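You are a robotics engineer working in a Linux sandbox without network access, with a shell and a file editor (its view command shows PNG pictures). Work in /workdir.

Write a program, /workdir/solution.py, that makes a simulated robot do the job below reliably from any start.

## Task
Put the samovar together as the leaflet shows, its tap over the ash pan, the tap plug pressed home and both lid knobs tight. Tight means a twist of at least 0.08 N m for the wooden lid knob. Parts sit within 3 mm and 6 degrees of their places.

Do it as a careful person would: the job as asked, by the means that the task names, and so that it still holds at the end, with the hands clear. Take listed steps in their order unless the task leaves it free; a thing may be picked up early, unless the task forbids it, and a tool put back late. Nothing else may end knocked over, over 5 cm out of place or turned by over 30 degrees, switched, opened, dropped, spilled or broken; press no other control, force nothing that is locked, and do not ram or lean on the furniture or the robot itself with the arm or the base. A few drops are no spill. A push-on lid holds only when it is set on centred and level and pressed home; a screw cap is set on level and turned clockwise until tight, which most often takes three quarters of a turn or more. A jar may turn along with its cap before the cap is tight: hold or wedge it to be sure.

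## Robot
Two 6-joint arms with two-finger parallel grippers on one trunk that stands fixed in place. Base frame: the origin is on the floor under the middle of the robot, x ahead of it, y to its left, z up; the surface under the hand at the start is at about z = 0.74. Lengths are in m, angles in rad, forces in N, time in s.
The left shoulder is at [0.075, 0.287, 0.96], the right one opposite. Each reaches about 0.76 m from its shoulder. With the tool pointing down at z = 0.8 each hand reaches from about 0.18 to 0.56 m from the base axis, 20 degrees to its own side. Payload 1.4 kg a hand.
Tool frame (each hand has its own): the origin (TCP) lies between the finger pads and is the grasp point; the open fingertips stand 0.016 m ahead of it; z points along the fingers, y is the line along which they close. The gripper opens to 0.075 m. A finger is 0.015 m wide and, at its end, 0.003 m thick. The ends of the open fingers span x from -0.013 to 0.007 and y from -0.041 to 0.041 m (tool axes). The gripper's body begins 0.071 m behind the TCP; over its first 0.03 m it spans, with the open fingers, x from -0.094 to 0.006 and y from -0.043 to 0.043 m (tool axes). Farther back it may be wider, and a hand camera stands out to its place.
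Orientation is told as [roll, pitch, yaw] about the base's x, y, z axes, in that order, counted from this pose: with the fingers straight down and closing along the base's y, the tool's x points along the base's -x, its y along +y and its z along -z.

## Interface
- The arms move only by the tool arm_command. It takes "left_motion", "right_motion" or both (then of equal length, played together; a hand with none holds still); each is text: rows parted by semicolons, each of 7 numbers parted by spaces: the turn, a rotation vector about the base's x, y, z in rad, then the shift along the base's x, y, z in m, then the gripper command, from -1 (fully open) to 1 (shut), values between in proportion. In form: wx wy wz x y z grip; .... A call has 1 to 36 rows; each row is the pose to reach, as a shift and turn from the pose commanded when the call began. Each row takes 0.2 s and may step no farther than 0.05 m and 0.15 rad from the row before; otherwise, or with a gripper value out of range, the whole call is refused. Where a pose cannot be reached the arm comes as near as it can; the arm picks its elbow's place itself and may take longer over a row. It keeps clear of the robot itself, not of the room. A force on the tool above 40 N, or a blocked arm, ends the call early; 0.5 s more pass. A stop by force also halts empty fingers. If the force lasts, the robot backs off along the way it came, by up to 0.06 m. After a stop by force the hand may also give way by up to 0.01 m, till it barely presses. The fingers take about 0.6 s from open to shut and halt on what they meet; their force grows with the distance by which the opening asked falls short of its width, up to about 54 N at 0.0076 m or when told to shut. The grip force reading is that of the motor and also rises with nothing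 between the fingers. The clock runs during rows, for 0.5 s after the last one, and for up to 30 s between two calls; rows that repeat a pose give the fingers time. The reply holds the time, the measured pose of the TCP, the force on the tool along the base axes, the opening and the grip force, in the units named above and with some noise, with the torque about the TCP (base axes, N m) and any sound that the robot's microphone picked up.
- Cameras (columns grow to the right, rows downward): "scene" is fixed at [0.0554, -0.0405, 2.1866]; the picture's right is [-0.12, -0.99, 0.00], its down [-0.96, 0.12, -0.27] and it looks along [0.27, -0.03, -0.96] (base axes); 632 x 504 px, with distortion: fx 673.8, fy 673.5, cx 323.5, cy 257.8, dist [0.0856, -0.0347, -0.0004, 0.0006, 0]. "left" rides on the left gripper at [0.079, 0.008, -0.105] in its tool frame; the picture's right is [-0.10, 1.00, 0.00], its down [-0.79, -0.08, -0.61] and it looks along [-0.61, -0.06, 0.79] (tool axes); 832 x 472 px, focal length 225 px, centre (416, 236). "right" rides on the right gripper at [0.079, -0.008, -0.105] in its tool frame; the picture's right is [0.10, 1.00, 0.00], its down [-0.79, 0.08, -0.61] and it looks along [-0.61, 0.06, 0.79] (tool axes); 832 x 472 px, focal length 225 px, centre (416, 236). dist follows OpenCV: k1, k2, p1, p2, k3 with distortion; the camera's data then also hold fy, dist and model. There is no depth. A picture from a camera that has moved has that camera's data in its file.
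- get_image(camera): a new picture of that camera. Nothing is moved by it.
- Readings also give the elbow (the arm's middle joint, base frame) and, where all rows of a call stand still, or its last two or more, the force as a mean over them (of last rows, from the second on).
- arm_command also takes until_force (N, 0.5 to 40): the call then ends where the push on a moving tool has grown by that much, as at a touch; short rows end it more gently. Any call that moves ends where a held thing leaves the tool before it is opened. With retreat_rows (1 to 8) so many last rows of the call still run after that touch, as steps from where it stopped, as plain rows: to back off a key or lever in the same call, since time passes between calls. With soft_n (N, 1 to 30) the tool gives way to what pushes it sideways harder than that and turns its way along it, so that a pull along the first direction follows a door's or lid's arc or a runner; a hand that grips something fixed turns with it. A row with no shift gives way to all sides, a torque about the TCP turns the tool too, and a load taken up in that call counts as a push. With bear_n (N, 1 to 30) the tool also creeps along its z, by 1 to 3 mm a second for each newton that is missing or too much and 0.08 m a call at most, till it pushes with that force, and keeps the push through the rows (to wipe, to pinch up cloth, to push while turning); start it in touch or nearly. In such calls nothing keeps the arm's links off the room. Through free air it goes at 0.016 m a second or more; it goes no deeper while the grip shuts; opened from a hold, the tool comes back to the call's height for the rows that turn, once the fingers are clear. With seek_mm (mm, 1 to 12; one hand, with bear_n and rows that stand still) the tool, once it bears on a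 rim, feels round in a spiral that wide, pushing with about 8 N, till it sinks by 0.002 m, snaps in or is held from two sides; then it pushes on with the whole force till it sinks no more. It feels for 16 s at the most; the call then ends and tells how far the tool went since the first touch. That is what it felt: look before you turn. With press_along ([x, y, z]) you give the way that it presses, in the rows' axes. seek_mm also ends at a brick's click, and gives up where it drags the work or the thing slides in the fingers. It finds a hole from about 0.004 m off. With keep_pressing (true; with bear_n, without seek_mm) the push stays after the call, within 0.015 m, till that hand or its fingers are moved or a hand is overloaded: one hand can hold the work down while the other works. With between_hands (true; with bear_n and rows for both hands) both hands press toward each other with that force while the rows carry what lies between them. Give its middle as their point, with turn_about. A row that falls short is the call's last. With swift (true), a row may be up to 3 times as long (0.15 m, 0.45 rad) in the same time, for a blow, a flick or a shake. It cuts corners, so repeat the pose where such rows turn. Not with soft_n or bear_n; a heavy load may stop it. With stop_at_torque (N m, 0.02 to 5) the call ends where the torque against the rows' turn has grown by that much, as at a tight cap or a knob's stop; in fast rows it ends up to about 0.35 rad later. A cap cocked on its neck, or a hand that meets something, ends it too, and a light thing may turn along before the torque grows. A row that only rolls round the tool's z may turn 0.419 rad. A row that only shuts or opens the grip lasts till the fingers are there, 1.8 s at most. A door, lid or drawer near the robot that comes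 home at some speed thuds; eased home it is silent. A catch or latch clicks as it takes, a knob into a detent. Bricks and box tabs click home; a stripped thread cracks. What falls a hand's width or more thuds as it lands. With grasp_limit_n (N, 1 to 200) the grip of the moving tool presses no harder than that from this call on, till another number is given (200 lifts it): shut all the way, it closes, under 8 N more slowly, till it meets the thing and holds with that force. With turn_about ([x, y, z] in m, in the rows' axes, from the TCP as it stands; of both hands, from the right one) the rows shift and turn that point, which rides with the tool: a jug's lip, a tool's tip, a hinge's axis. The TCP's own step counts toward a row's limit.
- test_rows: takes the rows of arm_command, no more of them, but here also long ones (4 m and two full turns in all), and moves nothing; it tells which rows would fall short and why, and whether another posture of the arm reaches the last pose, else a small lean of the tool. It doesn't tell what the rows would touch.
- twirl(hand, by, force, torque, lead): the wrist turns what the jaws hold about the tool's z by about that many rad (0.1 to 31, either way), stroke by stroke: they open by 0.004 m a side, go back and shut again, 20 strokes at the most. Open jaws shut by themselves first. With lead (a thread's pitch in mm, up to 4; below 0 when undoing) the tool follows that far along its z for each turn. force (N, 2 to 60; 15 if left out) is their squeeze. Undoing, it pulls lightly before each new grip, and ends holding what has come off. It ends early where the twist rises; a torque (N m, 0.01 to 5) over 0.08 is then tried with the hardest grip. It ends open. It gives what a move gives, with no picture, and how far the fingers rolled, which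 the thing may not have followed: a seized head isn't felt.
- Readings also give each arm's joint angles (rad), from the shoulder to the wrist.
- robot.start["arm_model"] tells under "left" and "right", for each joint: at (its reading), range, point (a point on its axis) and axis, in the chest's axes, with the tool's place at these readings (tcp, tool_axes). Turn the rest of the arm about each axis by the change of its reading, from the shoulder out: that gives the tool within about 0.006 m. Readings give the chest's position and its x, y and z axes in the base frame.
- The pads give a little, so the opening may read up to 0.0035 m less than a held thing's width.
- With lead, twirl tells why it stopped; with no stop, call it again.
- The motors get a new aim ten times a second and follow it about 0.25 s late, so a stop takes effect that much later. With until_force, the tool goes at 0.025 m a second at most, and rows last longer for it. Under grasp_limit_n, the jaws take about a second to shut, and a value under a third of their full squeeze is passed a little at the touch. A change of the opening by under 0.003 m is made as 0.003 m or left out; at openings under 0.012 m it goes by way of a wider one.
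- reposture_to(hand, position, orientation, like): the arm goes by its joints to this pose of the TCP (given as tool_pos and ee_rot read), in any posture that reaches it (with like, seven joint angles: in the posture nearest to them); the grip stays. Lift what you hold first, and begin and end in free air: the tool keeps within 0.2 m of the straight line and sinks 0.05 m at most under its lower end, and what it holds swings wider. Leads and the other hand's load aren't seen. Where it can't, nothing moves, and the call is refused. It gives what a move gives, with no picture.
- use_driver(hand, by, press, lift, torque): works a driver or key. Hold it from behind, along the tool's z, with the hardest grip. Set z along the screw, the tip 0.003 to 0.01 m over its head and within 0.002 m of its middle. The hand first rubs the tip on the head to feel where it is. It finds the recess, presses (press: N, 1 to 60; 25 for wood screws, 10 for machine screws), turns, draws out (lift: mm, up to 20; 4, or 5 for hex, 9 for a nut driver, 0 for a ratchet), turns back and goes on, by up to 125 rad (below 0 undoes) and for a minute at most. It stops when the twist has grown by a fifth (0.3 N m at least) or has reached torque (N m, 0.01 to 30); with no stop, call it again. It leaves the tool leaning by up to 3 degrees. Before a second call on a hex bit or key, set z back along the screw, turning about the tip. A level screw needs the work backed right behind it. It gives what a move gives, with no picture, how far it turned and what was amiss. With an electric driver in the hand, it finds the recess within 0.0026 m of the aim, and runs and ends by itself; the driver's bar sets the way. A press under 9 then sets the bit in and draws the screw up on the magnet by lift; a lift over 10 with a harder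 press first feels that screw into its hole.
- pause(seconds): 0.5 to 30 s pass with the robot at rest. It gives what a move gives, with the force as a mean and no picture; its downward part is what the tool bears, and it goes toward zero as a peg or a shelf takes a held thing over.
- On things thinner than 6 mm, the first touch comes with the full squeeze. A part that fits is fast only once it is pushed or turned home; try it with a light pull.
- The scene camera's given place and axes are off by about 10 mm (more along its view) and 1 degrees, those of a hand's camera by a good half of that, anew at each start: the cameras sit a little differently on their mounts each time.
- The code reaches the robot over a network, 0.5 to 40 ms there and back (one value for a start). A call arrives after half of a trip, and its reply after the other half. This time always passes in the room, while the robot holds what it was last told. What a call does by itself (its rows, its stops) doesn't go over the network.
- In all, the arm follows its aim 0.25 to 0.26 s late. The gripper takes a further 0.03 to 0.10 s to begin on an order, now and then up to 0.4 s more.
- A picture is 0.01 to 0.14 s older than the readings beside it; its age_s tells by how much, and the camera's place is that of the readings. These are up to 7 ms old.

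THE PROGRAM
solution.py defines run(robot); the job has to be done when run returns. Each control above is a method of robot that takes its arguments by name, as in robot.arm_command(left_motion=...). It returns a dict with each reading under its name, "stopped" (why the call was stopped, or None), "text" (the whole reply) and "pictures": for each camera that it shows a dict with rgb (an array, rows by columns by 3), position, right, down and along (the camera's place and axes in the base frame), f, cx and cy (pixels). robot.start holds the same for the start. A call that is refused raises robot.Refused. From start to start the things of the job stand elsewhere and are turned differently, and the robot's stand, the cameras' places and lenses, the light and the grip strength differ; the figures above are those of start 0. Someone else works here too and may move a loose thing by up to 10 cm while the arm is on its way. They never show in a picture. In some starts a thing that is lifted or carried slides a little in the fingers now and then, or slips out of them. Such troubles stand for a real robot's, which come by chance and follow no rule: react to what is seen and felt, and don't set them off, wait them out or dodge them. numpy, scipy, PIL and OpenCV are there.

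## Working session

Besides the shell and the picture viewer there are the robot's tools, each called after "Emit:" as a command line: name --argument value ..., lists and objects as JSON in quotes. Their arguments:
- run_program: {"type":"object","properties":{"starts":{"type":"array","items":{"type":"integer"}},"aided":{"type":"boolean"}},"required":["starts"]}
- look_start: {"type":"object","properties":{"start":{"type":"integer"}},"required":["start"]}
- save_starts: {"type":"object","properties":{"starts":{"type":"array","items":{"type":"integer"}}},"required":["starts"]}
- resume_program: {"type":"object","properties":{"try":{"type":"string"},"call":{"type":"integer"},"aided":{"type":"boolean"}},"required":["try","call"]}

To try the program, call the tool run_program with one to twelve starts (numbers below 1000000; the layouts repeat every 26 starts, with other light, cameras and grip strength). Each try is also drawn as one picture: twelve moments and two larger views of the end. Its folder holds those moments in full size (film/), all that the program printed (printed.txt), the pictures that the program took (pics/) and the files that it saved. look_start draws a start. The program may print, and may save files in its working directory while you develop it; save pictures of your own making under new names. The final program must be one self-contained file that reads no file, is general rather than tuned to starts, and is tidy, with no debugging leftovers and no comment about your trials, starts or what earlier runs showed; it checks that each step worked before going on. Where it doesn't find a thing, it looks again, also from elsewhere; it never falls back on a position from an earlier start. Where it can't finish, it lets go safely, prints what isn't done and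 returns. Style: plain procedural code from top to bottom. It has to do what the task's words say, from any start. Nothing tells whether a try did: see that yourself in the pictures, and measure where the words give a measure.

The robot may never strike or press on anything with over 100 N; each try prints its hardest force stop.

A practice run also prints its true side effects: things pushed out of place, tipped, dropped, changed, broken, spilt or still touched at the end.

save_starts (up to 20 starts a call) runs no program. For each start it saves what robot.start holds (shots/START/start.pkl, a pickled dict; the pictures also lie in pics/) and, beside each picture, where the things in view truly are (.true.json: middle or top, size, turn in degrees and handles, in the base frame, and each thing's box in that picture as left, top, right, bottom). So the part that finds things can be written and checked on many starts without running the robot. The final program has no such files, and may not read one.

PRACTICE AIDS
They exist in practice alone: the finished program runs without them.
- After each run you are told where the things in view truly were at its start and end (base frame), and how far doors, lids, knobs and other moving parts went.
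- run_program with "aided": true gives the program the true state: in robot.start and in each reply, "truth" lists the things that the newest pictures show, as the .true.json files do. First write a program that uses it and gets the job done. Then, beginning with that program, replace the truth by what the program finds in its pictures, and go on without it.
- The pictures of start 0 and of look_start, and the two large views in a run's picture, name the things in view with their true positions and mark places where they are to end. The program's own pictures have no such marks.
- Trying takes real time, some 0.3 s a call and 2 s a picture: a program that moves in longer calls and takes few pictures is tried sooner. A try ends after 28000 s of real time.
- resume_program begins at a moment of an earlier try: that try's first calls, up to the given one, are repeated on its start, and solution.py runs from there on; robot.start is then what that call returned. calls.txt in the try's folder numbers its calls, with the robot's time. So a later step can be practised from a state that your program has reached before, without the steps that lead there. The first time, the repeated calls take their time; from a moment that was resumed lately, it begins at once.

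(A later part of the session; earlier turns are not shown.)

```bash
cd /workdir/dev; wc -l src/*.py; cat src/i_handle.py
```

```text
  149 src/a_base.py
  140 src/b_shapes.py
  121 src/c_filter.py
  251 src/d_vision.py
  122 src/e_find.py
  252 src/f_motion.py
  114 src/g_survey.py
  221 src/h_plan.py
  418 src/i_handle.py
   82 src/z_run.py
 1870 total
# ---------------------------------------------------------------- picking up and putting down

def line_to(hand, T, pace=0.04):
    """Rows that take the tool straight to a pose nearby."""
    now = where(hand)
    shares = np.linspace(0, 1, 6)[1:, None]
    poses = pose(rot(shares * rvec(T @ inv(now))) @ now[:3, :3], now[:3, 3] + shares * (T - now)[:3, 3])
    return glide([S.arm[hand].q, *np.clip(joints_for(hand, poses), LOWEST + 0.02, HIGHEST - 0.02)], pace)


def centre_in_jaws(hand, name, way):
    """Tells the filter that the shut jaws have centred and squared a part."""
    T = inv(where(hand)) @ where(name)
    across, heading = T[1, :3], np.cross(way.T[:3, 1], [0, 0, 1])
    H = np.array([[*across, *np.cross(way.point, across)], [0, 0, 0, *np.cross([0, 0, 1], across)], [0, 0, 0, *np.cross(heading, across)]])
    miss = -np.array([apply(T, way.point[None])[0, 1], across[2], across @ heading])
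    link = adjoint(inv(where(name))) @ (frame(name)[1] - frame(hand)[1])
    spread = link @ S.P @ link.T + 1e-10 * np.eye(6)
    gain = spread @ H.T @ inv(H @ spread @ H.T + np.diag([0.0004, 0.012, 0.012 if way.flat else 1]) ** 2)
    absorb(link, spread, SimpleNamespace(move=gain @ miss, spread=spread - gain @ H @ spread))


def follow_slide(views, name):
    """Checks whether a part has slid or turned between the fingers, and goes with it if so."""
    offset, P = S.offset[name], S.P.copy()

    def rate(candidate):
        S.offset[name] = candidate
        fits = [fit_part(view, name, *expect(view, name)[:2]) for view in views]
        return np.mean([f.score * (1 - 0.005 * f.surprise ** 2) for f in fits if f] or 0)

    held_fast = rate(offset)
    lever = adjoint(inv(offset) @ PADS)
    S.P[SLOT[name], SLOT[name]] += lever @ np.diag([.0007, .0002, .0007, .005, .025, .005]) ** 2 @ lever.T
    doubt(name, [0, 0, 0.003, 0, 0, 0])
    pitches = np.radians(np.arange(-20, 21, 4))
    candidates = PADS @ spin(pitches, (0, 1, 0)) @ inv(PADS) @ offset
    scores = np.array([rate(candidate) for candidate in candidates]) - 0.2 * np.abs(pitches)
    note("slide", name, held_fast, scores.max(), np.degrees(pitches[scores.argmax()]))  # DEV
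    slid = scores.max() > max(held_fast + 0.025, 0.36)
    if slid:
        S.offset[name] = candidates[scores.argmax()]
    else:
        S.offset[name], S.P = offset, P
    for view in views:
        if slid or view.arm.hand != S.parent[name]:
            track(view, [name])


def check_hold(hand, *cameras):
    """Takes pictures and makes sure of the part in a hand."""
    name, way = held_by(hand), S.drive[hand].way
    if S.arm[hand].opening < 0.6 * way.width:
        raise Trouble(f"the {name} slipped out")
    look(*cameras, hand)
    follow_slide([S.view[camera] for camera in (*cameras, hand)], name)
    note("hold", name, S.arm[hand].opening * 1000, (way.T @ S.offset[name])[:3, 3] * 1000, np.degrees(rvec(way.T @ S.offset[name])), "tilt", np.degrees(tilt_of(where(name))), "z", (where(name)[2, 3] - TABLE) * 1000, "mass", S.drive[hand].lag[12])  # DEV


def finger_room(name):
    """How much wider than a part the fingers open; the boiler leaves little room by the plug and the knobs."""
    return 0.008 if name in ("plug", *KNOBS) and is_on(name) else 0.022


def shut(hand, name):
    set_grip(hand, 0)
    note("grip", name, S.arm[hand].opening * 1000, S.drive[hand].way.width * 1000, DEV.last[hand + "_grasp_force"])  # DEV
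    if not -0.0045 < S.arm[hand].opening - S.drive[hand].way.width < 0.003 or S.arm[hand].opening < 0.0005:
        raise Trouble(f"the fingers missed the {name}")


def take_hold(hand, name, way):
    """Brings the fingers round a part and shuts them."""
    drive, form = S.drive[hand], SHAPES[name]
    over = way.top - way.low
    planned = upright(where(name))
    drive.opening, drive.way = min(way.width + finger_room(name), OPEN), way
    travel(hand, joints_for(hand, shift(z=max(over + 0.02, RISE)) @ planned @ way.T))
    if S.parent[name] == "table":
        doubt(name, [0.002, 0.002, 0, 0, 0, 0.04 if form.period else 0])
    if not look(hand).get(name) or norm((where(name) - planned)[:3, 3]) > 0.015:
        S.missed[name] = 2
        raise Trouble(f"the {name} is not where it was")
    for height, slack in (over + 0.006, min(0.003, (drive.opening - way.width) / 5)), (0, 0.0015):
        follow(hand, line_to(hand, shift(z=height) @ upright(where(name)) @ way.T), free=height > 0)
        look(hand)
        for _ in range(3):
            if not steer(hand, where(hand) @ PADS, shift(z=height) @ upright(where(name)) @ way.T @ PADS,
                         [slack, slack, 0.003 if height else 0.0015, 0.02, 0.02, 0.05], free=height > 0):
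                break
    shut(hand, name)


def pick(hand, name, way):
    drive = S.drive[hand]
    park(OTHER[hand])
    take_hold(hand, name, way)
    doubt(name, [0.001, 0.001, 0.0003, 0.012, 0.012, 0.03 if SHAPES[name].period else 0])
    centre_in_jaws(hand, name, way)
    look(hand)
    hand_over(name, hand)
    drive.lag[12], drive.lag_doubt[12], drive.lag_doubt[:, 12] = STEPS[name].mass, 0, 0
    drive.lag_doubt[12, 12] = (0.2 * STEPS[name].mass) ** 2
    follow(hand, line_to(hand, shift(z=RISE) @ where(hand), 0.025), carry=1)
    check_hold(hand)


def bear(hand, force):
    """Stops carrying, and presses down with this force where the hand is."""
    return follow(hand, [S.arm[hand].q] * 3, carry=0, push=(0, 0, -force), free=False)


def open_and_leave(hand, room):
    way = S.drive[hand].way
    bear(hand, 0)
    set_grip(hand, max(way.width, S.arm[hand].opening) + room)
    follow(hand, line_to(hand, shift(z=way.top - way.low + 0.018) @ where(hand)))


def set_on_table(name):
    T = where(name)
    declare(name, "table", shift(*T[:2, 3], TABLE) @ spin(yaw_of(T)), standing(0.003, 0.05 if SHAPES[name].period else 0.001))


def put_down(hand, name, spot):
    travel(hand, joints_for(hand, shift(z=RISE) @ spot @ inv(S.offset[name])))
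    check_hold(hand)
    follow(hand, line_to(hand, shift(z=0.008) @ spot @ inv(S.offset[name])))
    steer(hand, where(name), shift(z=0.008) @ spot, [0.005, 0.005, 0.004, 0.03, 0.03, 0.06])
    path = line_to(hand, shift(z=TABLE - 0.003 - where(name)[2, 3]) @ where(hand), 0.012)
    follow(hand, path, carry=np.linspace(1, 0.7, len(path)), free=False)
    note("down", name, (where(name)[2, 3] - TABLE) * 1000, np.degrees(tilt_of(where(name))))  # DEV
    bear(hand, 1)
    set_on_table(name)
    open_and_leave(hand, 0.02)
    if not look(hand).get(name):
        S.missed[name] = 2
        raise Trouble(f"the {name} is not where it was put")


# ---------------------------------------------------------------- fitting the parts together

def nearest_seat(name):
    """A part's seat, turned as near to the part as its symmetry allows."""
    seat = seat_of(name)
    turn = yaw_of(inv(seat) @ where(name))
    return seat @ spin(turn - wrap(turn, SHAPES[name].period or 1e-6))


def off_seat(name):
    return inv(nearest_seat(name)) @ where(name)


def line_to_seat(hand, name, offset, pace=0.02):
    return line_to(hand, nearest_seat(name) @ offset @ inv(S.offset[name]), pace)


def set_in_seat(name):
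    step = STEPS[name]
    turn = wrap(yaw_of(inv(where(step.parent)) @ where(name)), SHAPES[name].period or 1e-6)
    declare(name, step.parent, step.seat @ spin(turn), [.001, .001, .002, .015, .015, .03 if SHAPES[name].period else .001])


def unsettle(name, shifted=0.0005, turned=0.01):
    """A part and those under it may have moved a little in their seats."""
    if name != "table":
        doubt(name, [shifted, shifted, 0.0001, 0.001, 0.001, turned if SHAPES[name].period else 0])
        unsettle(S.parent[name], shifted / 2, turned / 2)


def line_up(hand, name, watchers, slack):
    """Holds a part just over its seat, such that the shoulder alone takes it in. Gives that joint move for 1 mm."""
    step, mouth = STEPS[name], shift(z=STEPS[name].mouth)
    for _ in range(6):
        q = joints_for(hand, nearest_seat(name) @ shift(z=step.depth) @ inv(S.offset[name]))
        sink = -0.001 * np.eye(6)[1] / jacobian(hand, q, where(name)[:3, 3])[2, 1]
        wanted = tool_at(S.arm[hand], q - 5 * sink) @ S.offset[name]
        if not steer(hand, where(name) @ mouth, wanted @ mouth, [slack, slack, slack, 0.025, 0.025, 0.03], 2.5 * sink):
            break
        check_hold(hand, *watchers)
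    versus(name, step.parent)  # DEV
    return sink


def lower_in(hand, name, watchers):
    step = STEPS[name]
    for _ in range(4):
        sink = line_up(hand, name, watchers, 0.0009)
        height = off_seat(name)[2, 3] - step.depth
        follow(hand, glide([S.arm[hand].q, S.arm[hand].q + (1000 * height + 5) * sink], 0.012), free=False)
        note("entered", off_seat(name)[:3, 3] * 1000)  # DEV
        follow(hand, line_to_seat(hand, name, shift(z=-0.002), 0.015), free=False)
        bear(hand, 3)
        unsettle(step.parent)
        look(*watchers, hand)
        versus(name, step.parent)  # DEV
        if off_seat(name)[2, 3] < max(0.5 * step.depth, 0.0046):
            return
        follow(hand, line_to_seat(hand, name, shift(z=step.depth + 0.008)), carry=1)
        check_hold(hand, *watchers)
    raise Trouble(f"the {name} does not go in")


def slide_in(hand, name, watchers):
    nose = shift(y=0.06, z=0.01)
    for x, z in np.array([(0, 2.5), (0, 4.7), (0, 0.5), (2, 2.5), (-2, 2.5)]) / 1000:
        for _ in range(6):
            if not steer(hand, where(name) @ nose, seat_of(name) @ shift(x, -0.103, z) @ nose,
                         [0.0013, 0.003, 0.0011, 0.025, 0.025, 0.025]):
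                break
            check_hold(hand, *watchers)
        versus(name, "firebox")  # DEV
        follow(hand, line_to_seat(hand, name, shift(x, -0.085, z)), free=False)
        unsettle("firebox")
        look(*watchers, hand)
        if off_seat(name)[1, 3] > -0.093:
            follow(hand, line_to_seat(hand, name, shift(y=-0.004, z=0.001)), free=False)
            follow(hand, line_to_seat(hand, name, shift(y=0.003), 0.01), free=False, push=1.5 * seat_of(name)[:3, 1])
            look(*watchers, hand)
            versus(name, "firebox")  # DEV
            if off_seat(name)[1, 3] > -0.004:
                return
        follow(hand, line_to_seat(hand, name, shift(y=-0.108, z=0.002)), free=False)
        check_hold(hand, *watchers)
    raise Trouble("the pan does not go in")


def press_plug(hand):
    """Presses the plug home while the other hand holds the boiler down by its far rim."""
    helper = OTHER[hand]
    q = joints_for(helper, where("boiler") @ np.array([way.T for way in RIM_GRASPS]))
    costs = (awkwardness(q) + [0.5 * way.slant + 15 * abs((way.T @ PADS)[0, 3]) for way in RIM_GRASPS]
             + 100 * np.maximum(0.05 - arm_gap(helper, *arm_balls(helper, q, 0.025), S.arm[hand].q), 0))
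    note("rim", costs.min(), costs.argmin(), arm_gap(helper, *arm_balls(helper, q, 0.025), S.arm[hand].q)[costs.argmin()] * 1000)  # DEV
    take_hold(helper, "boiler", RIM_GRASPS[costs.argmin()])
    heard = ""
    for who, force in (helper, 8), (hand, 15), (helper, 19), (hand, 26), (hand, 35), (hand, 15), (helper, 8), (hand, 3):
        if force < 30 or "snap" not in heard:
            heard += bear(who, force)["text"]
            note("press", who, force, off_seat("plug")[:3, 3] * 1000, DEV.last[who + "_force"], "snap" in heard)  # DEV
    open_and_leave(helper, 0.02)


def stroke_range(hand, name, start):
    """The clockwise turns between which the hand can swing round a knob."""
    turns = start + np.arange(-42, 43) * 0.1
    low, high = (over_knob(hand, where(name)[:3, 3], turns, lift) for lift in (0, 0.021))
    free = ((leeway(low) > 0.09) & (leeway(high) > 0.04) & (high[:, 2] > -1.15) & (np.abs(low[42, 5] + turns - start) < np.pi)
            & (shelf_gap(*arm_balls(hand, low, 0.035)) > 0.03))
    free = np.r_[np.cumprod(free[41::-1])[::-1], 1, np.cumprod(free[43:])] > 0
    ends = turns[free & (clearance(hand, low, 0.035, [name, "lid"]) > 0.004)]
    return ends.min(initial=start), ends.max(initial=start)


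def screw(hand, name):
    """Turns a knob down its stud, stroke by stroke, till it is so tight that it drags the lid round against the arm."""
    park(OTHER[hand])
    lid, stud = shift(*where("lid")[:3, 3]) @ spin(yaw_of(nearest_seat("lid"))), STEPS[name].seat[:3, 3]
    turn, drag = -yaw_of(where(hand) @ DOWN), -yaw_of(off_seat("lid"))
    first, last = stroke_range(hand, name, turn)
    note("range", np.degrees([first, turn, last]))  # DEV
    while S.turned[name] < 2 * FREE_TURN and last - first > 0.25:
        if turn > last - 0.1:
            set_grip(hand, 0.031)
            path = over_knob(hand, where(name)[:3, 3], np.r_[turn, np.linspace(turn, first, 16)], np.r_[0.01, [0.021] * 16])
            follow(hand, [*glide([S.arm[hand].q, *path[:2]], 0.04), *glide(path[1:], 0.125)])
            unsettle("lid", 0.001, 0.05)
            look(hand)
            turn, drag = first, -yaw_of(inv(lid) @ where("lid"))
            set_grip(hand, 0.035)
            follow(hand, glide([S.arm[hand].q, *over_knob(hand, where(name)[:3, 3], turn, np.array([0.015, 0]))], 0.03))
            note("regrip", (where(hand) @ PADS - where(name))[:3, 3] * 1000); versus("lid", "boiler")  # DEV
            shut(hand, name)
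        near_end = S.turned[name] > FREE_TURN - 0.1
        swing = min(last - turn, 0.16 if near_end else FREE_TURN - S.turned[name])
        shares = np.linspace(0, 1, int(swing / 0.2) + 2)[1:]
        path = over_knob(hand, apply(lid @ spin(drag * (shares - 1)), stud[None])[:, 0], turn + swing * shares)
        S.turned[name] += swing
        follow(hand, glide([S.arm[hand].q, *path], 0.11), push=(0, 0, -3.5 if near_end else -1.5), free=False)
        turn, before = turn + swing, drag
        drag = -np.arctan((inv(lid) @ where(hand) @ PADS)[1, 3] / stud[0])
        S.offset["lid"] = S.offset["lid"] @ spin(before - drag)
        note("stroke", np.degrees(S.turned[name]), np.degrees(drag), (path[-1, 5] - S.arm[hand].q[5]) * 1000, DEV.last[hand + "_wrist_torque"][2]); tell(name, "lid", "boiler", camera=hand)  # DEV
        if drag > max(0.17, before + 0.03) or path[-1, 5] - S.arm[hand].q[5] > 0.03:
            unsettle("lid", 0.0015, 0.07)
            return
    raise Trouble(f"the {name} does not get tight")


def post_watcher(hand, name):
    """Brings the free hand's camera to where it sees a part go in. Gives the hands that watch."""
    step = STEPS[name]
    point = (0, -0.06, 0.02) if name == "pan" else (0, 0, step.depth + step.mouth)
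    size = {"pan": 0.035, "boiler": 0.045}.get(name, np.clip(S.drive[hand].way.width / 2, 0.016, 0.03))
    busy = joints_for(hand, shift(z=[0, 0.03]) @ nearest_seat(name) @ inv(S.offset[name]))
    goal = vantage(OTHER[hand], apply(seat_of(name), np.array([point]))[0], size, 0.19, 0.35,
                   [camera_frame(S.arm[hand])[0][:3, 3]], busy=busy)
    if goal is None:
        return []
    travel(OTHER[hand], goal)
    return [OTHER[hand]]


def make_fast(hand, name):
    """Presses or screws a part that is in its seat, where that is called for, and lets go of it."""
    if name == "plug":
        press_plug(hand)
    if name in KNOBS:
        screw(hand, name)
    S.fast.add(name)
    open_and_leave(hand, min(finger_room(name), 0.016))


def assemble(hand, name, seat):
    step, lift = STEPS[name], name == "pan"
    travel(hand, joints_for(hand, seat @ way_out(name, step.depth + 0.02) @ shift(z=0.01 * lift) @ inv(S.offset[name])))
    check_hold(hand)
    watchers = post_watcher(hand, name)
    check_hold(hand, *watchers)
    follow(hand, line_to_seat(hand, name, way_out(name, step.depth + 0.007) @ shift(z=0.002 * lift), 0.025))
    check_hold(hand, *watchers)
    (slide_in if name == "pan" else lower_in)(hand, name, watchers)
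    set_in_seat(name)
    make_fast(hand, name)


def look_over(name):
    """Looks at the samovar, at the height of a part, from its front and its back. Tells which parts are seen in place."""
    target = np.r_[where("firebox")[:2, 3], apply(where(name), SHAPES[name].middle)[0, 2]]
    for hand in sorted(SIDE, key=lambda hand: norm(where(hand)[:3, 3] - target)):
        goal = vantage(hand, target, 0.075, 0.24, 0.55, [target + S.site[:3, 0]])
        travel(hand, parked(hand) if goal is None else goal)
    unsettle(name, 0.001)
    seen = look(*SIDE)
    for other in ["firebox"] if name == "firebox" else filter(is_on, TURNABLE):
        turn = best_turn(other, [(view, expect(view, other)[0]) for view in S.view.values()],
                         None if other == "firebox" else np.radians(np.arange(-45, 46)))
        S.offset[other] = S.offset[other] @ spin(turn)
        doubt(other, standing(0, 0.015))
    for view in S.view.values():
        seen.update({other: True for other, there in track(view, ["firebox", *filter(is_on, STEPS)]).items() if there})
    note("unseen", [other for other in STEPS if is_on(other) and not seen.get(other)])  # DEV
    for other in filter(is_on, STEPS): versus(other, STEPS[other].parent)  # DEV
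    return seen


def grip_in_seat(name):
    """Takes hold of a part that is on the samovar. Gives the hand."""
    costs = [both_costs(name, T, True) for T in (upright(where(name)), nearest_seat(name))]
    total = np.array([costs[0][hand] + costs[1][hand] for hand in SIDE])
    if total.min() == np.inf:
        raise Trouble(f"no hand can get at the {name}")
    hand = list(SIDE)[total.min(1).argmin()]
    park(OTHER[hand])
    take_hold(hand, name, STEPS[name].ways[total.min(0).argmin()])
    return hand


def true_up(name):
    """Turns a part back in its seat where it has been dragged round."""
    for attempt in range(4):
        if abs(yaw_of(off_seat(name))) < 0.045 + 0.01 * attempt:
            return
        note("askew", name, np.degrees(yaw_of(off_seat(name))))  # DEV
        hand = grip_in_seat(name)
        hand_over(name, hand)
        try:
            for _ in range(3):
                turn = -yaw_of(off_seat(name))
                if abs(turn) > 0.015:
                    path = line_to(hand, where(name) @ spin(turn + 0.012 * np.sign(turn)) @ inv(S.offset[name]), 0.03)
                    follow(hand, path, carry=0, free=False)
        finally:
            set_in_seat(name)
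        open_and_leave(hand, 0.014)
        look_over(name)
    raise Trouble(f"the {name} stays askew")


def sits(name):
    T = off_seat(name)
    if name == "firebox":
        return norm(T[:3, 3]) < 0.009 and abs(yaw_of(T)) < 0.12
    return norm(T[:2, 3]) < 0.004 and T[2, 3] < 0.003 and tilt_of(T) < 0.07


def verify(name):
    """Makes sure that a part is in its place, and that none under it has been turned."""
    note("placed", name)  # DEV
    if name in ("firebox", *KNOBS, "teapot", "cap") or not (look(*SIDE).get(name) and sits(name)):
        if not look_over(name).get(name):
            set_on_table(name)
            S.missed[name] = 2
            raise Trouble(f"the {name} is not seen in its place")
    versus(name, STEPS[name].parent)  # DEV
    if not sits(name):
        S.fast.discard(name)
        raise Trouble(f"the {name} does not sit right")
    for other in filter(is_on, reversed(TURNABLE)):
        true_up(other)


def move_once(name, aside=False):
    """Takes a part to its place, or to a spot from which it gets there. True in the first case."""
    for _ in range(12):
        hand, way, place, final = plan(name, aside)
        S.failed.append((hand, way))
        if not meets_body(hand, [where(name) @ way.T, place @ way.T]):
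            break
    pick(hand, name, way)
    if final and name != "firebox":
        assemble(hand, name, place)
    else:
        put_down(hand, name, place)
    S.failed = []
    return final
```

```bash
cd /workdir/dev; cat src/z_run.py; cat src/h_plan.py
```

```text
def begin(robot):
    S.robot = robot
    S.x, S.P = np.zeros(6 * len(KEYS)), np.zeros((6 * len(KEYS), 6 * len(KEYS)))
    S.parent, S.offset, S.mount, S.gain, S.drive, S.arm, S.view = {}, {}, {}, {}, {}, {}, {}
    S.fast, S.turned = set(), dict.fromkeys(KNOBS, 0)
    S.done, S.seat_costs, S.focus, S.missed = [], {}, None, dict.fromkeys(SHAPES, 0)
    for hand in SIDE:
        for kind, spread in ARM_DOUBT.items():
            doubt((hand, kind), spread)
        S.drive[hand] = SimpleNamespace(aim=read_pose(robot.start, hand), opening=OPEN, carry=0.0,
                                        lag=np.zeros(13), lag_doubt=0.003 ** 2 * np.eye(13))
        S.arm[hand] = read_arm(robot.start, hand)
    for hand in SIDE:
        make_view(hand, robot.start["pictures"][hand]["rgb"])


def free_hand(hand):
    """After trouble: puts down what a hand carries, and lets go of what stands by itself."""
    name, drive = held_by(hand), S.drive[hand]
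    if name and S.arm[hand].opening < 0.6 * drive.way.width:
        near = name != "firebox" and norm(off_seat(name)[:2, 3]) < 0.01
        (set_in_seat if near else set_on_table)(name)
        S.missed[name] = 2
    elif name:
        if name != "firebox" and norm(off_seat(name)[:3, 3]) < STEPS[name].depth + 0.02:
            follow(hand, line_to_seat(hand, name, way_out(name, STEPS[name].depth + 0.025)), carry=1, free=False)
        park(OTHER[hand])
        spots, costs = free_spots(name)
        spots, costs = (spots[:, None] @ spin(alike(name))).reshape(-1, 4, 4), np.repeat(costs, len(alike(name)))
        q = joints_for(hand, spots @ inv(S.offset[name]))
        best = np.argsort(costs + awkwardness(q) + 0.5 * norm(q - S.arm[hand].q, axis=1) + (spots[:, 0, 3] < 0.3))[:60]
        put_down(hand, name, spots[best[np.argmax(clearance(hand, q[best], OPEN, ["table"]) > 0.004)]])
    if drive.opening == 0:
        open_and_leave(hand, 0.008)


def persist(name, aside=False):
    """Sees one step through, or gets a part out of the way, with new tries after trouble."""
    S.focus, S.failed = name, []
    checkpoint(name)  # DEV
    for _ in range(9):
        try:
            if S.parent.get(name) in SIDE and name == "plug" and S.arm[S.parent[name]].opening > 0.002:
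                assemble(S.parent[name], name, nearest_seat(name))  # it cannot stand on the table
            for hand in SIDE:
                free_hand(hand)
            for other in SHAPES:
                if S.missed[other] > 1 and not is_on(other) and other not in S.done:
                    find_again(other)
            if is_on(name) and name not in S.fast:
                make_fast(grip_in_seat(name), name)
            if not is_on(name) and not move_once(name, aside) and not aside:
                continue
            if not aside:
                verify(name)
            return
        except Trouble as trouble:
            print(f"Trying again, since {trouble}.")
            note("TROUBLE", trouble)  # DEV
            DEV.troubles = getattr(DEV, "troubles", 0) + 1; assert DEV.troubles < 7  # DEV
    raise Trouble(f"the {name} could not be put in its place")


def run(robot):
    begin(robot)
    try:
        survey()
        compare()  # DEV
        for name in choose_site():
            persist(name, aside=True)
        for name in list(STEPS)[len(S.done):]:
            persist(name)
            S.done.append(name)
    except Trouble as trouble:
        print(f"Stopping, since {trouble}. Not done:", ", ".join(name for name in STEPS if name not in S.done))
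    for step, hand in product((free_hand, park), SIDE):
        try:
            step(hand)
        except Trouble as trouble:
            print(f"The {hand} hand is not clear, since {trouble}.")


# ---------------------------------------------------------------- choosing grasps and places

def grasps(width, low, top, slants, headings=range(0, 360, 15), y=0, around=0):
    """Ways to hold a part (mm, degrees): across this width, with the fingertips past the height top down to low."""
    ways = []
    for heading, slant in np.radians(list(product(headings, slants))):
        point = np.array([0, y, low + 6 * (np.cos(slant) + np.sin(slant))]) / 1000
        T = spin(np.radians(around)) @ shift(*point) @ spin(heading) @ spin(-slant, (0, 1, 0)) @ DOWN @ inv(PADS)
        ways.append(SimpleNamespace(T=T, point=point, width=width / 1000, low=low / 1000, top=top / 1000,
                                    slant=slant, heading=heading, flat=len(headings) == 2))
    return ways


def part(parent, seat, depth, mass, ways, mouth=0):
    """A step: what a part goes on, where (mm), how deep it goes in, its mass and the height of its opening."""
    return SimpleNamespace(parent=parent, seat=shift(*np.array(seat) / 1000), depth=depth / 1000, mass=mass,
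                           ways=ways, mouth=mouth / 1000)


STEPS = {
    "firebox": part("table", (0, 0, 0), 0, 1.1, grasps(68.4, 45.5, 56, (0, 12, 24, 34, 43, 50, 56))),
    "pan": part("firebox", (0, -22.8, 14.3), 98, 0.08,
                grasps(17, 6, 24, (25, 34, 43), (90, 270), -55) + grasps(61.4, 4, 24, (0, 15, 30, 42), (90, 270), 2)),
    "grate": part("firebox", (0, 0, 44), 12, 0.06, grasps(11.6, 8, 21, (0, 12, 24, 34, 43, 48))),
    "boiler": part("firebox", (0, 0, 44), 12, 0.68,
                   grasps(44, 146, 172, (0, 12, 24, 34, 44, 54, 62, 70)) + grasps(44, 156, 172, (0, 15, 30))),
    "plug": part("boiler", (0, -93.8, 48), 19.4, 0.02, grasps(5.5, 34, 50, (0, 10, 20, 30, 40, 48), (0, 180))),
    "lid": part("boiler", (0, 0, 128.7), 35.3, 0.15, grasps(55, 11.5, 22, (0, 12, 24, 34, 42, 48)), 8),
    "knob 1": part("lid", (-56, 0, 10.2), 6, 0.01, grasps(23.8, 9, 22, (0, 12, 24, 34, 43, 48))),
    "knob 2": part("lid", (56, 0, 10.2), 6, 0.01, grasps(23.8, 9, 22, (0, 12, 24, 34, 43, 48))),
    "crown": part("boiler", (0, 0, 150), 22, 0.05, grasps(60, 22, 38, (0, 12, 24, 34, 43, 48))),
    "teapot": part("crown", (0, 0, 28), 10, 0.15, grasps(53.6, 67, 77, (10, 20, 28, 35, 42, 50))),
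    "strainer": part("teapot", (0, 0, 45), 32, 0.02, grasps(55.2, 27, 33, (10, 20, 28, 35, 42, 48))),
    "cap": part("teapot", (0, 0, 71.5), 6.5, 0.03, grasps(13.3, 17, 29, (10, 20, 28, 35, 42, 48)))}
RIM_GRASPS = [way for around in (0, -12, 12, -24, 24) for way in grasps(3.5, 118, 135, (0, 12, 24, 34), (0, 180), 66.2, around)]
KNOBS = ("knob 1", "knob 2")
TURNABLE = ("boiler", "lid", "teapot")
FREE_TURN = 23.2  # so far a knob turns well before it meets the lid
RISE = 0.035


def seat_of(name):
    if name == "firebox":
        return S.site
    parent = STEPS[name].parent
    return (where(parent) if parent in S.done else seat_of(parent)) @ STEPS[name].seat


def is_on(name):
    return name in STEPS and S.parent.get(name) == STEPS[name].parent != "table"


def way_out(name, distance):
    """The shift, in a part's own axes, that draws it out of its seat."""
    return shift(y=-distance) if name == "pan" else shift(z=distance)


def awkwardness(q):
    cost = (0.8 * q[..., 4] ** 2 + 0.08 * q[..., 5] ** 2 + 2 * np.exp(-leeway(q) / 0.1)
            + 6 * np.minimum(q[..., 2] + 0.5, 0) ** 2)
    return np.where((leeway(q) > 0.06) & (q[..., 2] > -1.08), cost, np.inf)


def reach_costs(hand, name, T, away=shift(z=RISE)):
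    """The cost of each grasp of a part that is at T and goes on by away."""
    ways = STEPS[name].ways
    tools = np.array([T, T @ away])[..., None, :, :] @ np.array([way.T for way in ways])
    return awkwardness(joints_for(hand, tools)).max(0) + [0.7 * way.slant + 30 * (way.low - ways[0].low) for way in ways]


def over_knob(hand, places, turns, lift=0.0):
    """Postures with the hand upright over a knob, turned clockwise by so much."""
    return joints_for(hand, pose(np.eye(3), places) @ shift(z=0.018 + lift) @ spin(-turns) @ DOWN @ inv(PADS))


def stroke_cost(hand, name, T):
    """The cost of screwing a knob on at T, which is high where the wrist cannot swing through its middle."""
    if name not in KNOBS:
        return 0
    q = over_knob(hand, T[:3, 3], np.arange(0, 2 * np.pi, 0.1), 0.021)
    return 3 * np.abs(q[leeway(q) > 0.07, 5]).min(initial=9)


def grasp_costs(hand, name, T, seated=False):
    """The same, with a dear price on grasps that come close to other things."""
    step = STEPS[name]
    away = way_out(name, step.depth + 0.015) if seated else shift(z=RISE)
    costs = reach_costs(hand, name, T, away)
    if seated and name in ("plug", *KNOBS):
        costs += [5 * way.slant if way.slant < (0.4 if name == "plug" else 0.1) else np.inf for way in step.ways]
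    if seated and name == "pan":
        costs[[way.heading > np.pi for way in step.ways]] = np.inf
    before = S.parent[name], S.offset[name]
    S.parent[name], S.offset[name] = "table", T
    for width in {way.width for way in step.ways}:
        some = [i for i, way in enumerate(step.ways) if way.width == width and costs[i] < np.inf]
        for U in (T, T @ away) if some else ():
            q = joints_for(hand, U @ np.array([step.ways[i].T for i in some]))
            gap = clearance(hand, q, min(width + (0.002 if seated else 0.022), OPEN), [name, "table", "block", *[step.parent] * seated], parked(OTHER[hand]))
            costs[some] += np.where(gap > 0.0045, np.exp(-gap / 0.006), np.inf)
            costs[some] += 20 * np.maximum(0.04 - shelf_gap(*arm_balls(hand, q, width, (15, -60))), 0)
    S.parent[name], S.offset[name] = before
    return costs + (stroke_cost(hand, name, T) if seated else 0)


def alike(name):
    """The turns that leave a part looking the same."""
    return np.arange(0, 2 * np.pi - 0.01, SHAPES[name].period or np.pi / 12)


def turned_costs(name, costs):
    """The costs of each grasp when the part is turned by each of these turns."""
    count = len(alike(name))
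    return np.array([np.roll(costs, -k * costs.shape[-1] // count, -1) for k in range(count)])


def best_grasp(name, here, there):
    """Cost, hand, grasp and added turn of the best way to take a part from one place to another."""
    total = np.array([here[hand] + turned_costs(name, there[hand]) for hand in SIDE])
    hand, turn, way = np.unravel_index(total.argmin(), total.shape)
    return total.min(), list(SIDE)[hand], STEPS[name].ways[way], spin(alike(name)[turn])


def both_costs(name, T, seated=False):
    return {hand: grasp_costs(hand, name, T, seated) for hand in SIDE}


def site_gap(site, points, with_pan):
    """How far points are from the room that the samovar takes, and the run of its pan."""
    p = apply(inv(site), points)[..., :2]
    run = norm(np.maximum(np.abs(p - [0, -0.11]) - [0.04, 0.11], 0), axis=-1)
    return np.minimum(norm(p, axis=-1) - 0.095, run if with_pan else np.inf).min(-1)


def free_spots(name):
    """Poses on the table where a part can be put down, and a cost for being hemmed in there."""
    x, y = np.mgrid[0.27:0.52:0.04, -0.42:0.5:0.04].reshape(2, -1, 1)
    spots = (shift(x, y, TABLE) @ spin(np.arange(0, SHAPES[name].period or 0.1, np.pi / 6))).reshape(-1, 4, 4)
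    points = apply(spots, SHAPES[name].points * [1, 1, 0] + [0, 0, 0.002])
    gap = room_around(points, np.zeros(1), [other for other in S.parent if not rides_on(other, name)])
    gap = np.min([gap, points[..., 0].min(-1) - S.edge, 0.62 - points[..., 0].max(-1)], 0)  # the leaflet stands behind
    if name != "firebox":
        gap = np.minimum(gap, site_gap(S.site, points, "pan" not in S.done) - 0.02)
    return spots[gap > 0.018], np.exp(-gap[gap > 0.018] / 0.02)


def plan(name, aside):
    """Hand, grasp and place for a part's next move, and whether that is its seat or a spot on the way."""
    here = both_costs(name, upright(where(name)))
    for hand, failed in S.failed:
        here[hand] += [3 * np.exp(-norm(way.T - failed.T) ** 2 / 0.1) for way in STEPS[name].ways]
    there = S.seat_costs[name] if aside else both_costs(name, seat_of(name), name != "firebox")
    cost, hand, way, turn = best_grasp(name, here, there)
    least, best = np.inf if aside else cost - 2, (hand, way, seat_of(name) @ turn, True)
    if least > 2 and name != "plug":
        spots, costs = free_spots(name)
        reach = {hand: turned_costs(name, reach_costs(hand, name, spots)).min(0) for hand in SIDE}
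        bounds = costs + sum(np.min([(reach[hand] + end[hand]).min(1) for hand in SIDE], 0) for end in (here, there))
        for i in np.argsort(bounds)[:40]:
            if bounds[i] + 0.8 < least:
                between = both_costs(name, spots[i])
                cost, hand, way, turn = best_grasp(name, here, between)
                cost += costs[i] + best_grasp(name, between, there)[0]
                if cost < least:
                    least, best = cost, (hand, way, spots[i] @ turn, False)
    note("plan", name, least, best[0], np.degrees(best[1].slant), best[3], best[2][:2, 3] * 100, np.degrees(joints_for(best[0], where(name) @ best[1].T)).round(), np.degrees(joints_for(best[0], best[2] @ best[1].T)).round())  # DEV
    if least == np.inf:
        raise Trouble(f"no hand can bring the {name} to its place")
    return best


def loose_parts():
    return [name for name in STEPS if S.parent.get(name) == "table" and name != "firebox"]


def on_site(site):
    return [name for name in [*loose_parts(), "block"]
            if name in S.parent and site_gap(site, apply(where(name), SHAPES[name].points), True) < 0.012]


def carry_cost(here, there):
    """A rough cost of a step from each hand's costs at both ends, with a price on passing the part over."""
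    return min(99, *[here[a].min() + there[b].min() + 1.5 * (a != b) for a, b in product(SIDE, SIDE)])


def rehearse(site, here):
    """Goes through the job in thought. Gives its cost at this site and the parts that would be in the way."""
    cost, blocking = 0, on_site(site)
    before = dict(S.parent), dict(S.offset)
    S.site = site
    for name in STEPS:
        near = name not in ["firebox", *blocking] and norm((where(name) - site)[:2, 3]) < 0.26
        taking = both_costs(name, upright(where(name))) if near else here[name]
        blocking += [name] * int(near and min(costs.min() for costs in taking.values()) > 1.8)
        S.parent[name], S.offset[name] = "table", seat_of(name)
        S.seat_costs[name] = both_costs(name, where(name), name != "firebox")
        cost += carry_cost(here[name], S.seat_costs[name])
        if name == "plug":
            cost += min(best_grasp(name, taking, S.seat_costs[name])[0], 50)
    S.parent, S.offset = before
    return cost + sum(50 if name in ("block", "plug") else 1 for name in blocking), blocking


def choose_site():
    """Picks the place, within easy reach of both hands, where the samovar is to stand. Gives what is in the way."""
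    sites = [shift(max(S.edge + 0.073, 0.28) + x, y, TABLE) @ spin(np.radians(turn))
             for x, y, turn in product((0, .013, .025, .045, .07), np.arange(-.14, .17, .02), (150, 165, 180, 195))]
    sites = [site for site in sites
             if (site @ shift(y=-0.19))[0, 3] > 0.275 and apply(site, SHAPES["firebox"].edges[:, :3])[:, 0].min() > S.edge + 0.011]
    here = {name: {hand: reach_costs(hand, name, upright(where(name))) for hand in SIDE} for name in STEPS}
    guesses = []
    for S.site in sites:
        guesses.append(sum(50 if name == "block" else 1 for name in on_site(S.site)))
        for name in STEPS:
            there = {hand: reach_costs(hand, name, seat_of(name)) + stroke_cost(hand, name, seat_of(name)) for hand in SIDE}
            guesses[-1] += carry_cost(here[name], there)
    cost, blocking = rehearse(min((sites[i] for i in np.argsort(guesses)[:10]), key=lambda site: rehearse(site, here)[0]), here)
    note("site", S.site[:2, 3] * 100, np.degrees(yaw_of(S.site)), cost, blocking)  # DEV
    return blocking
```

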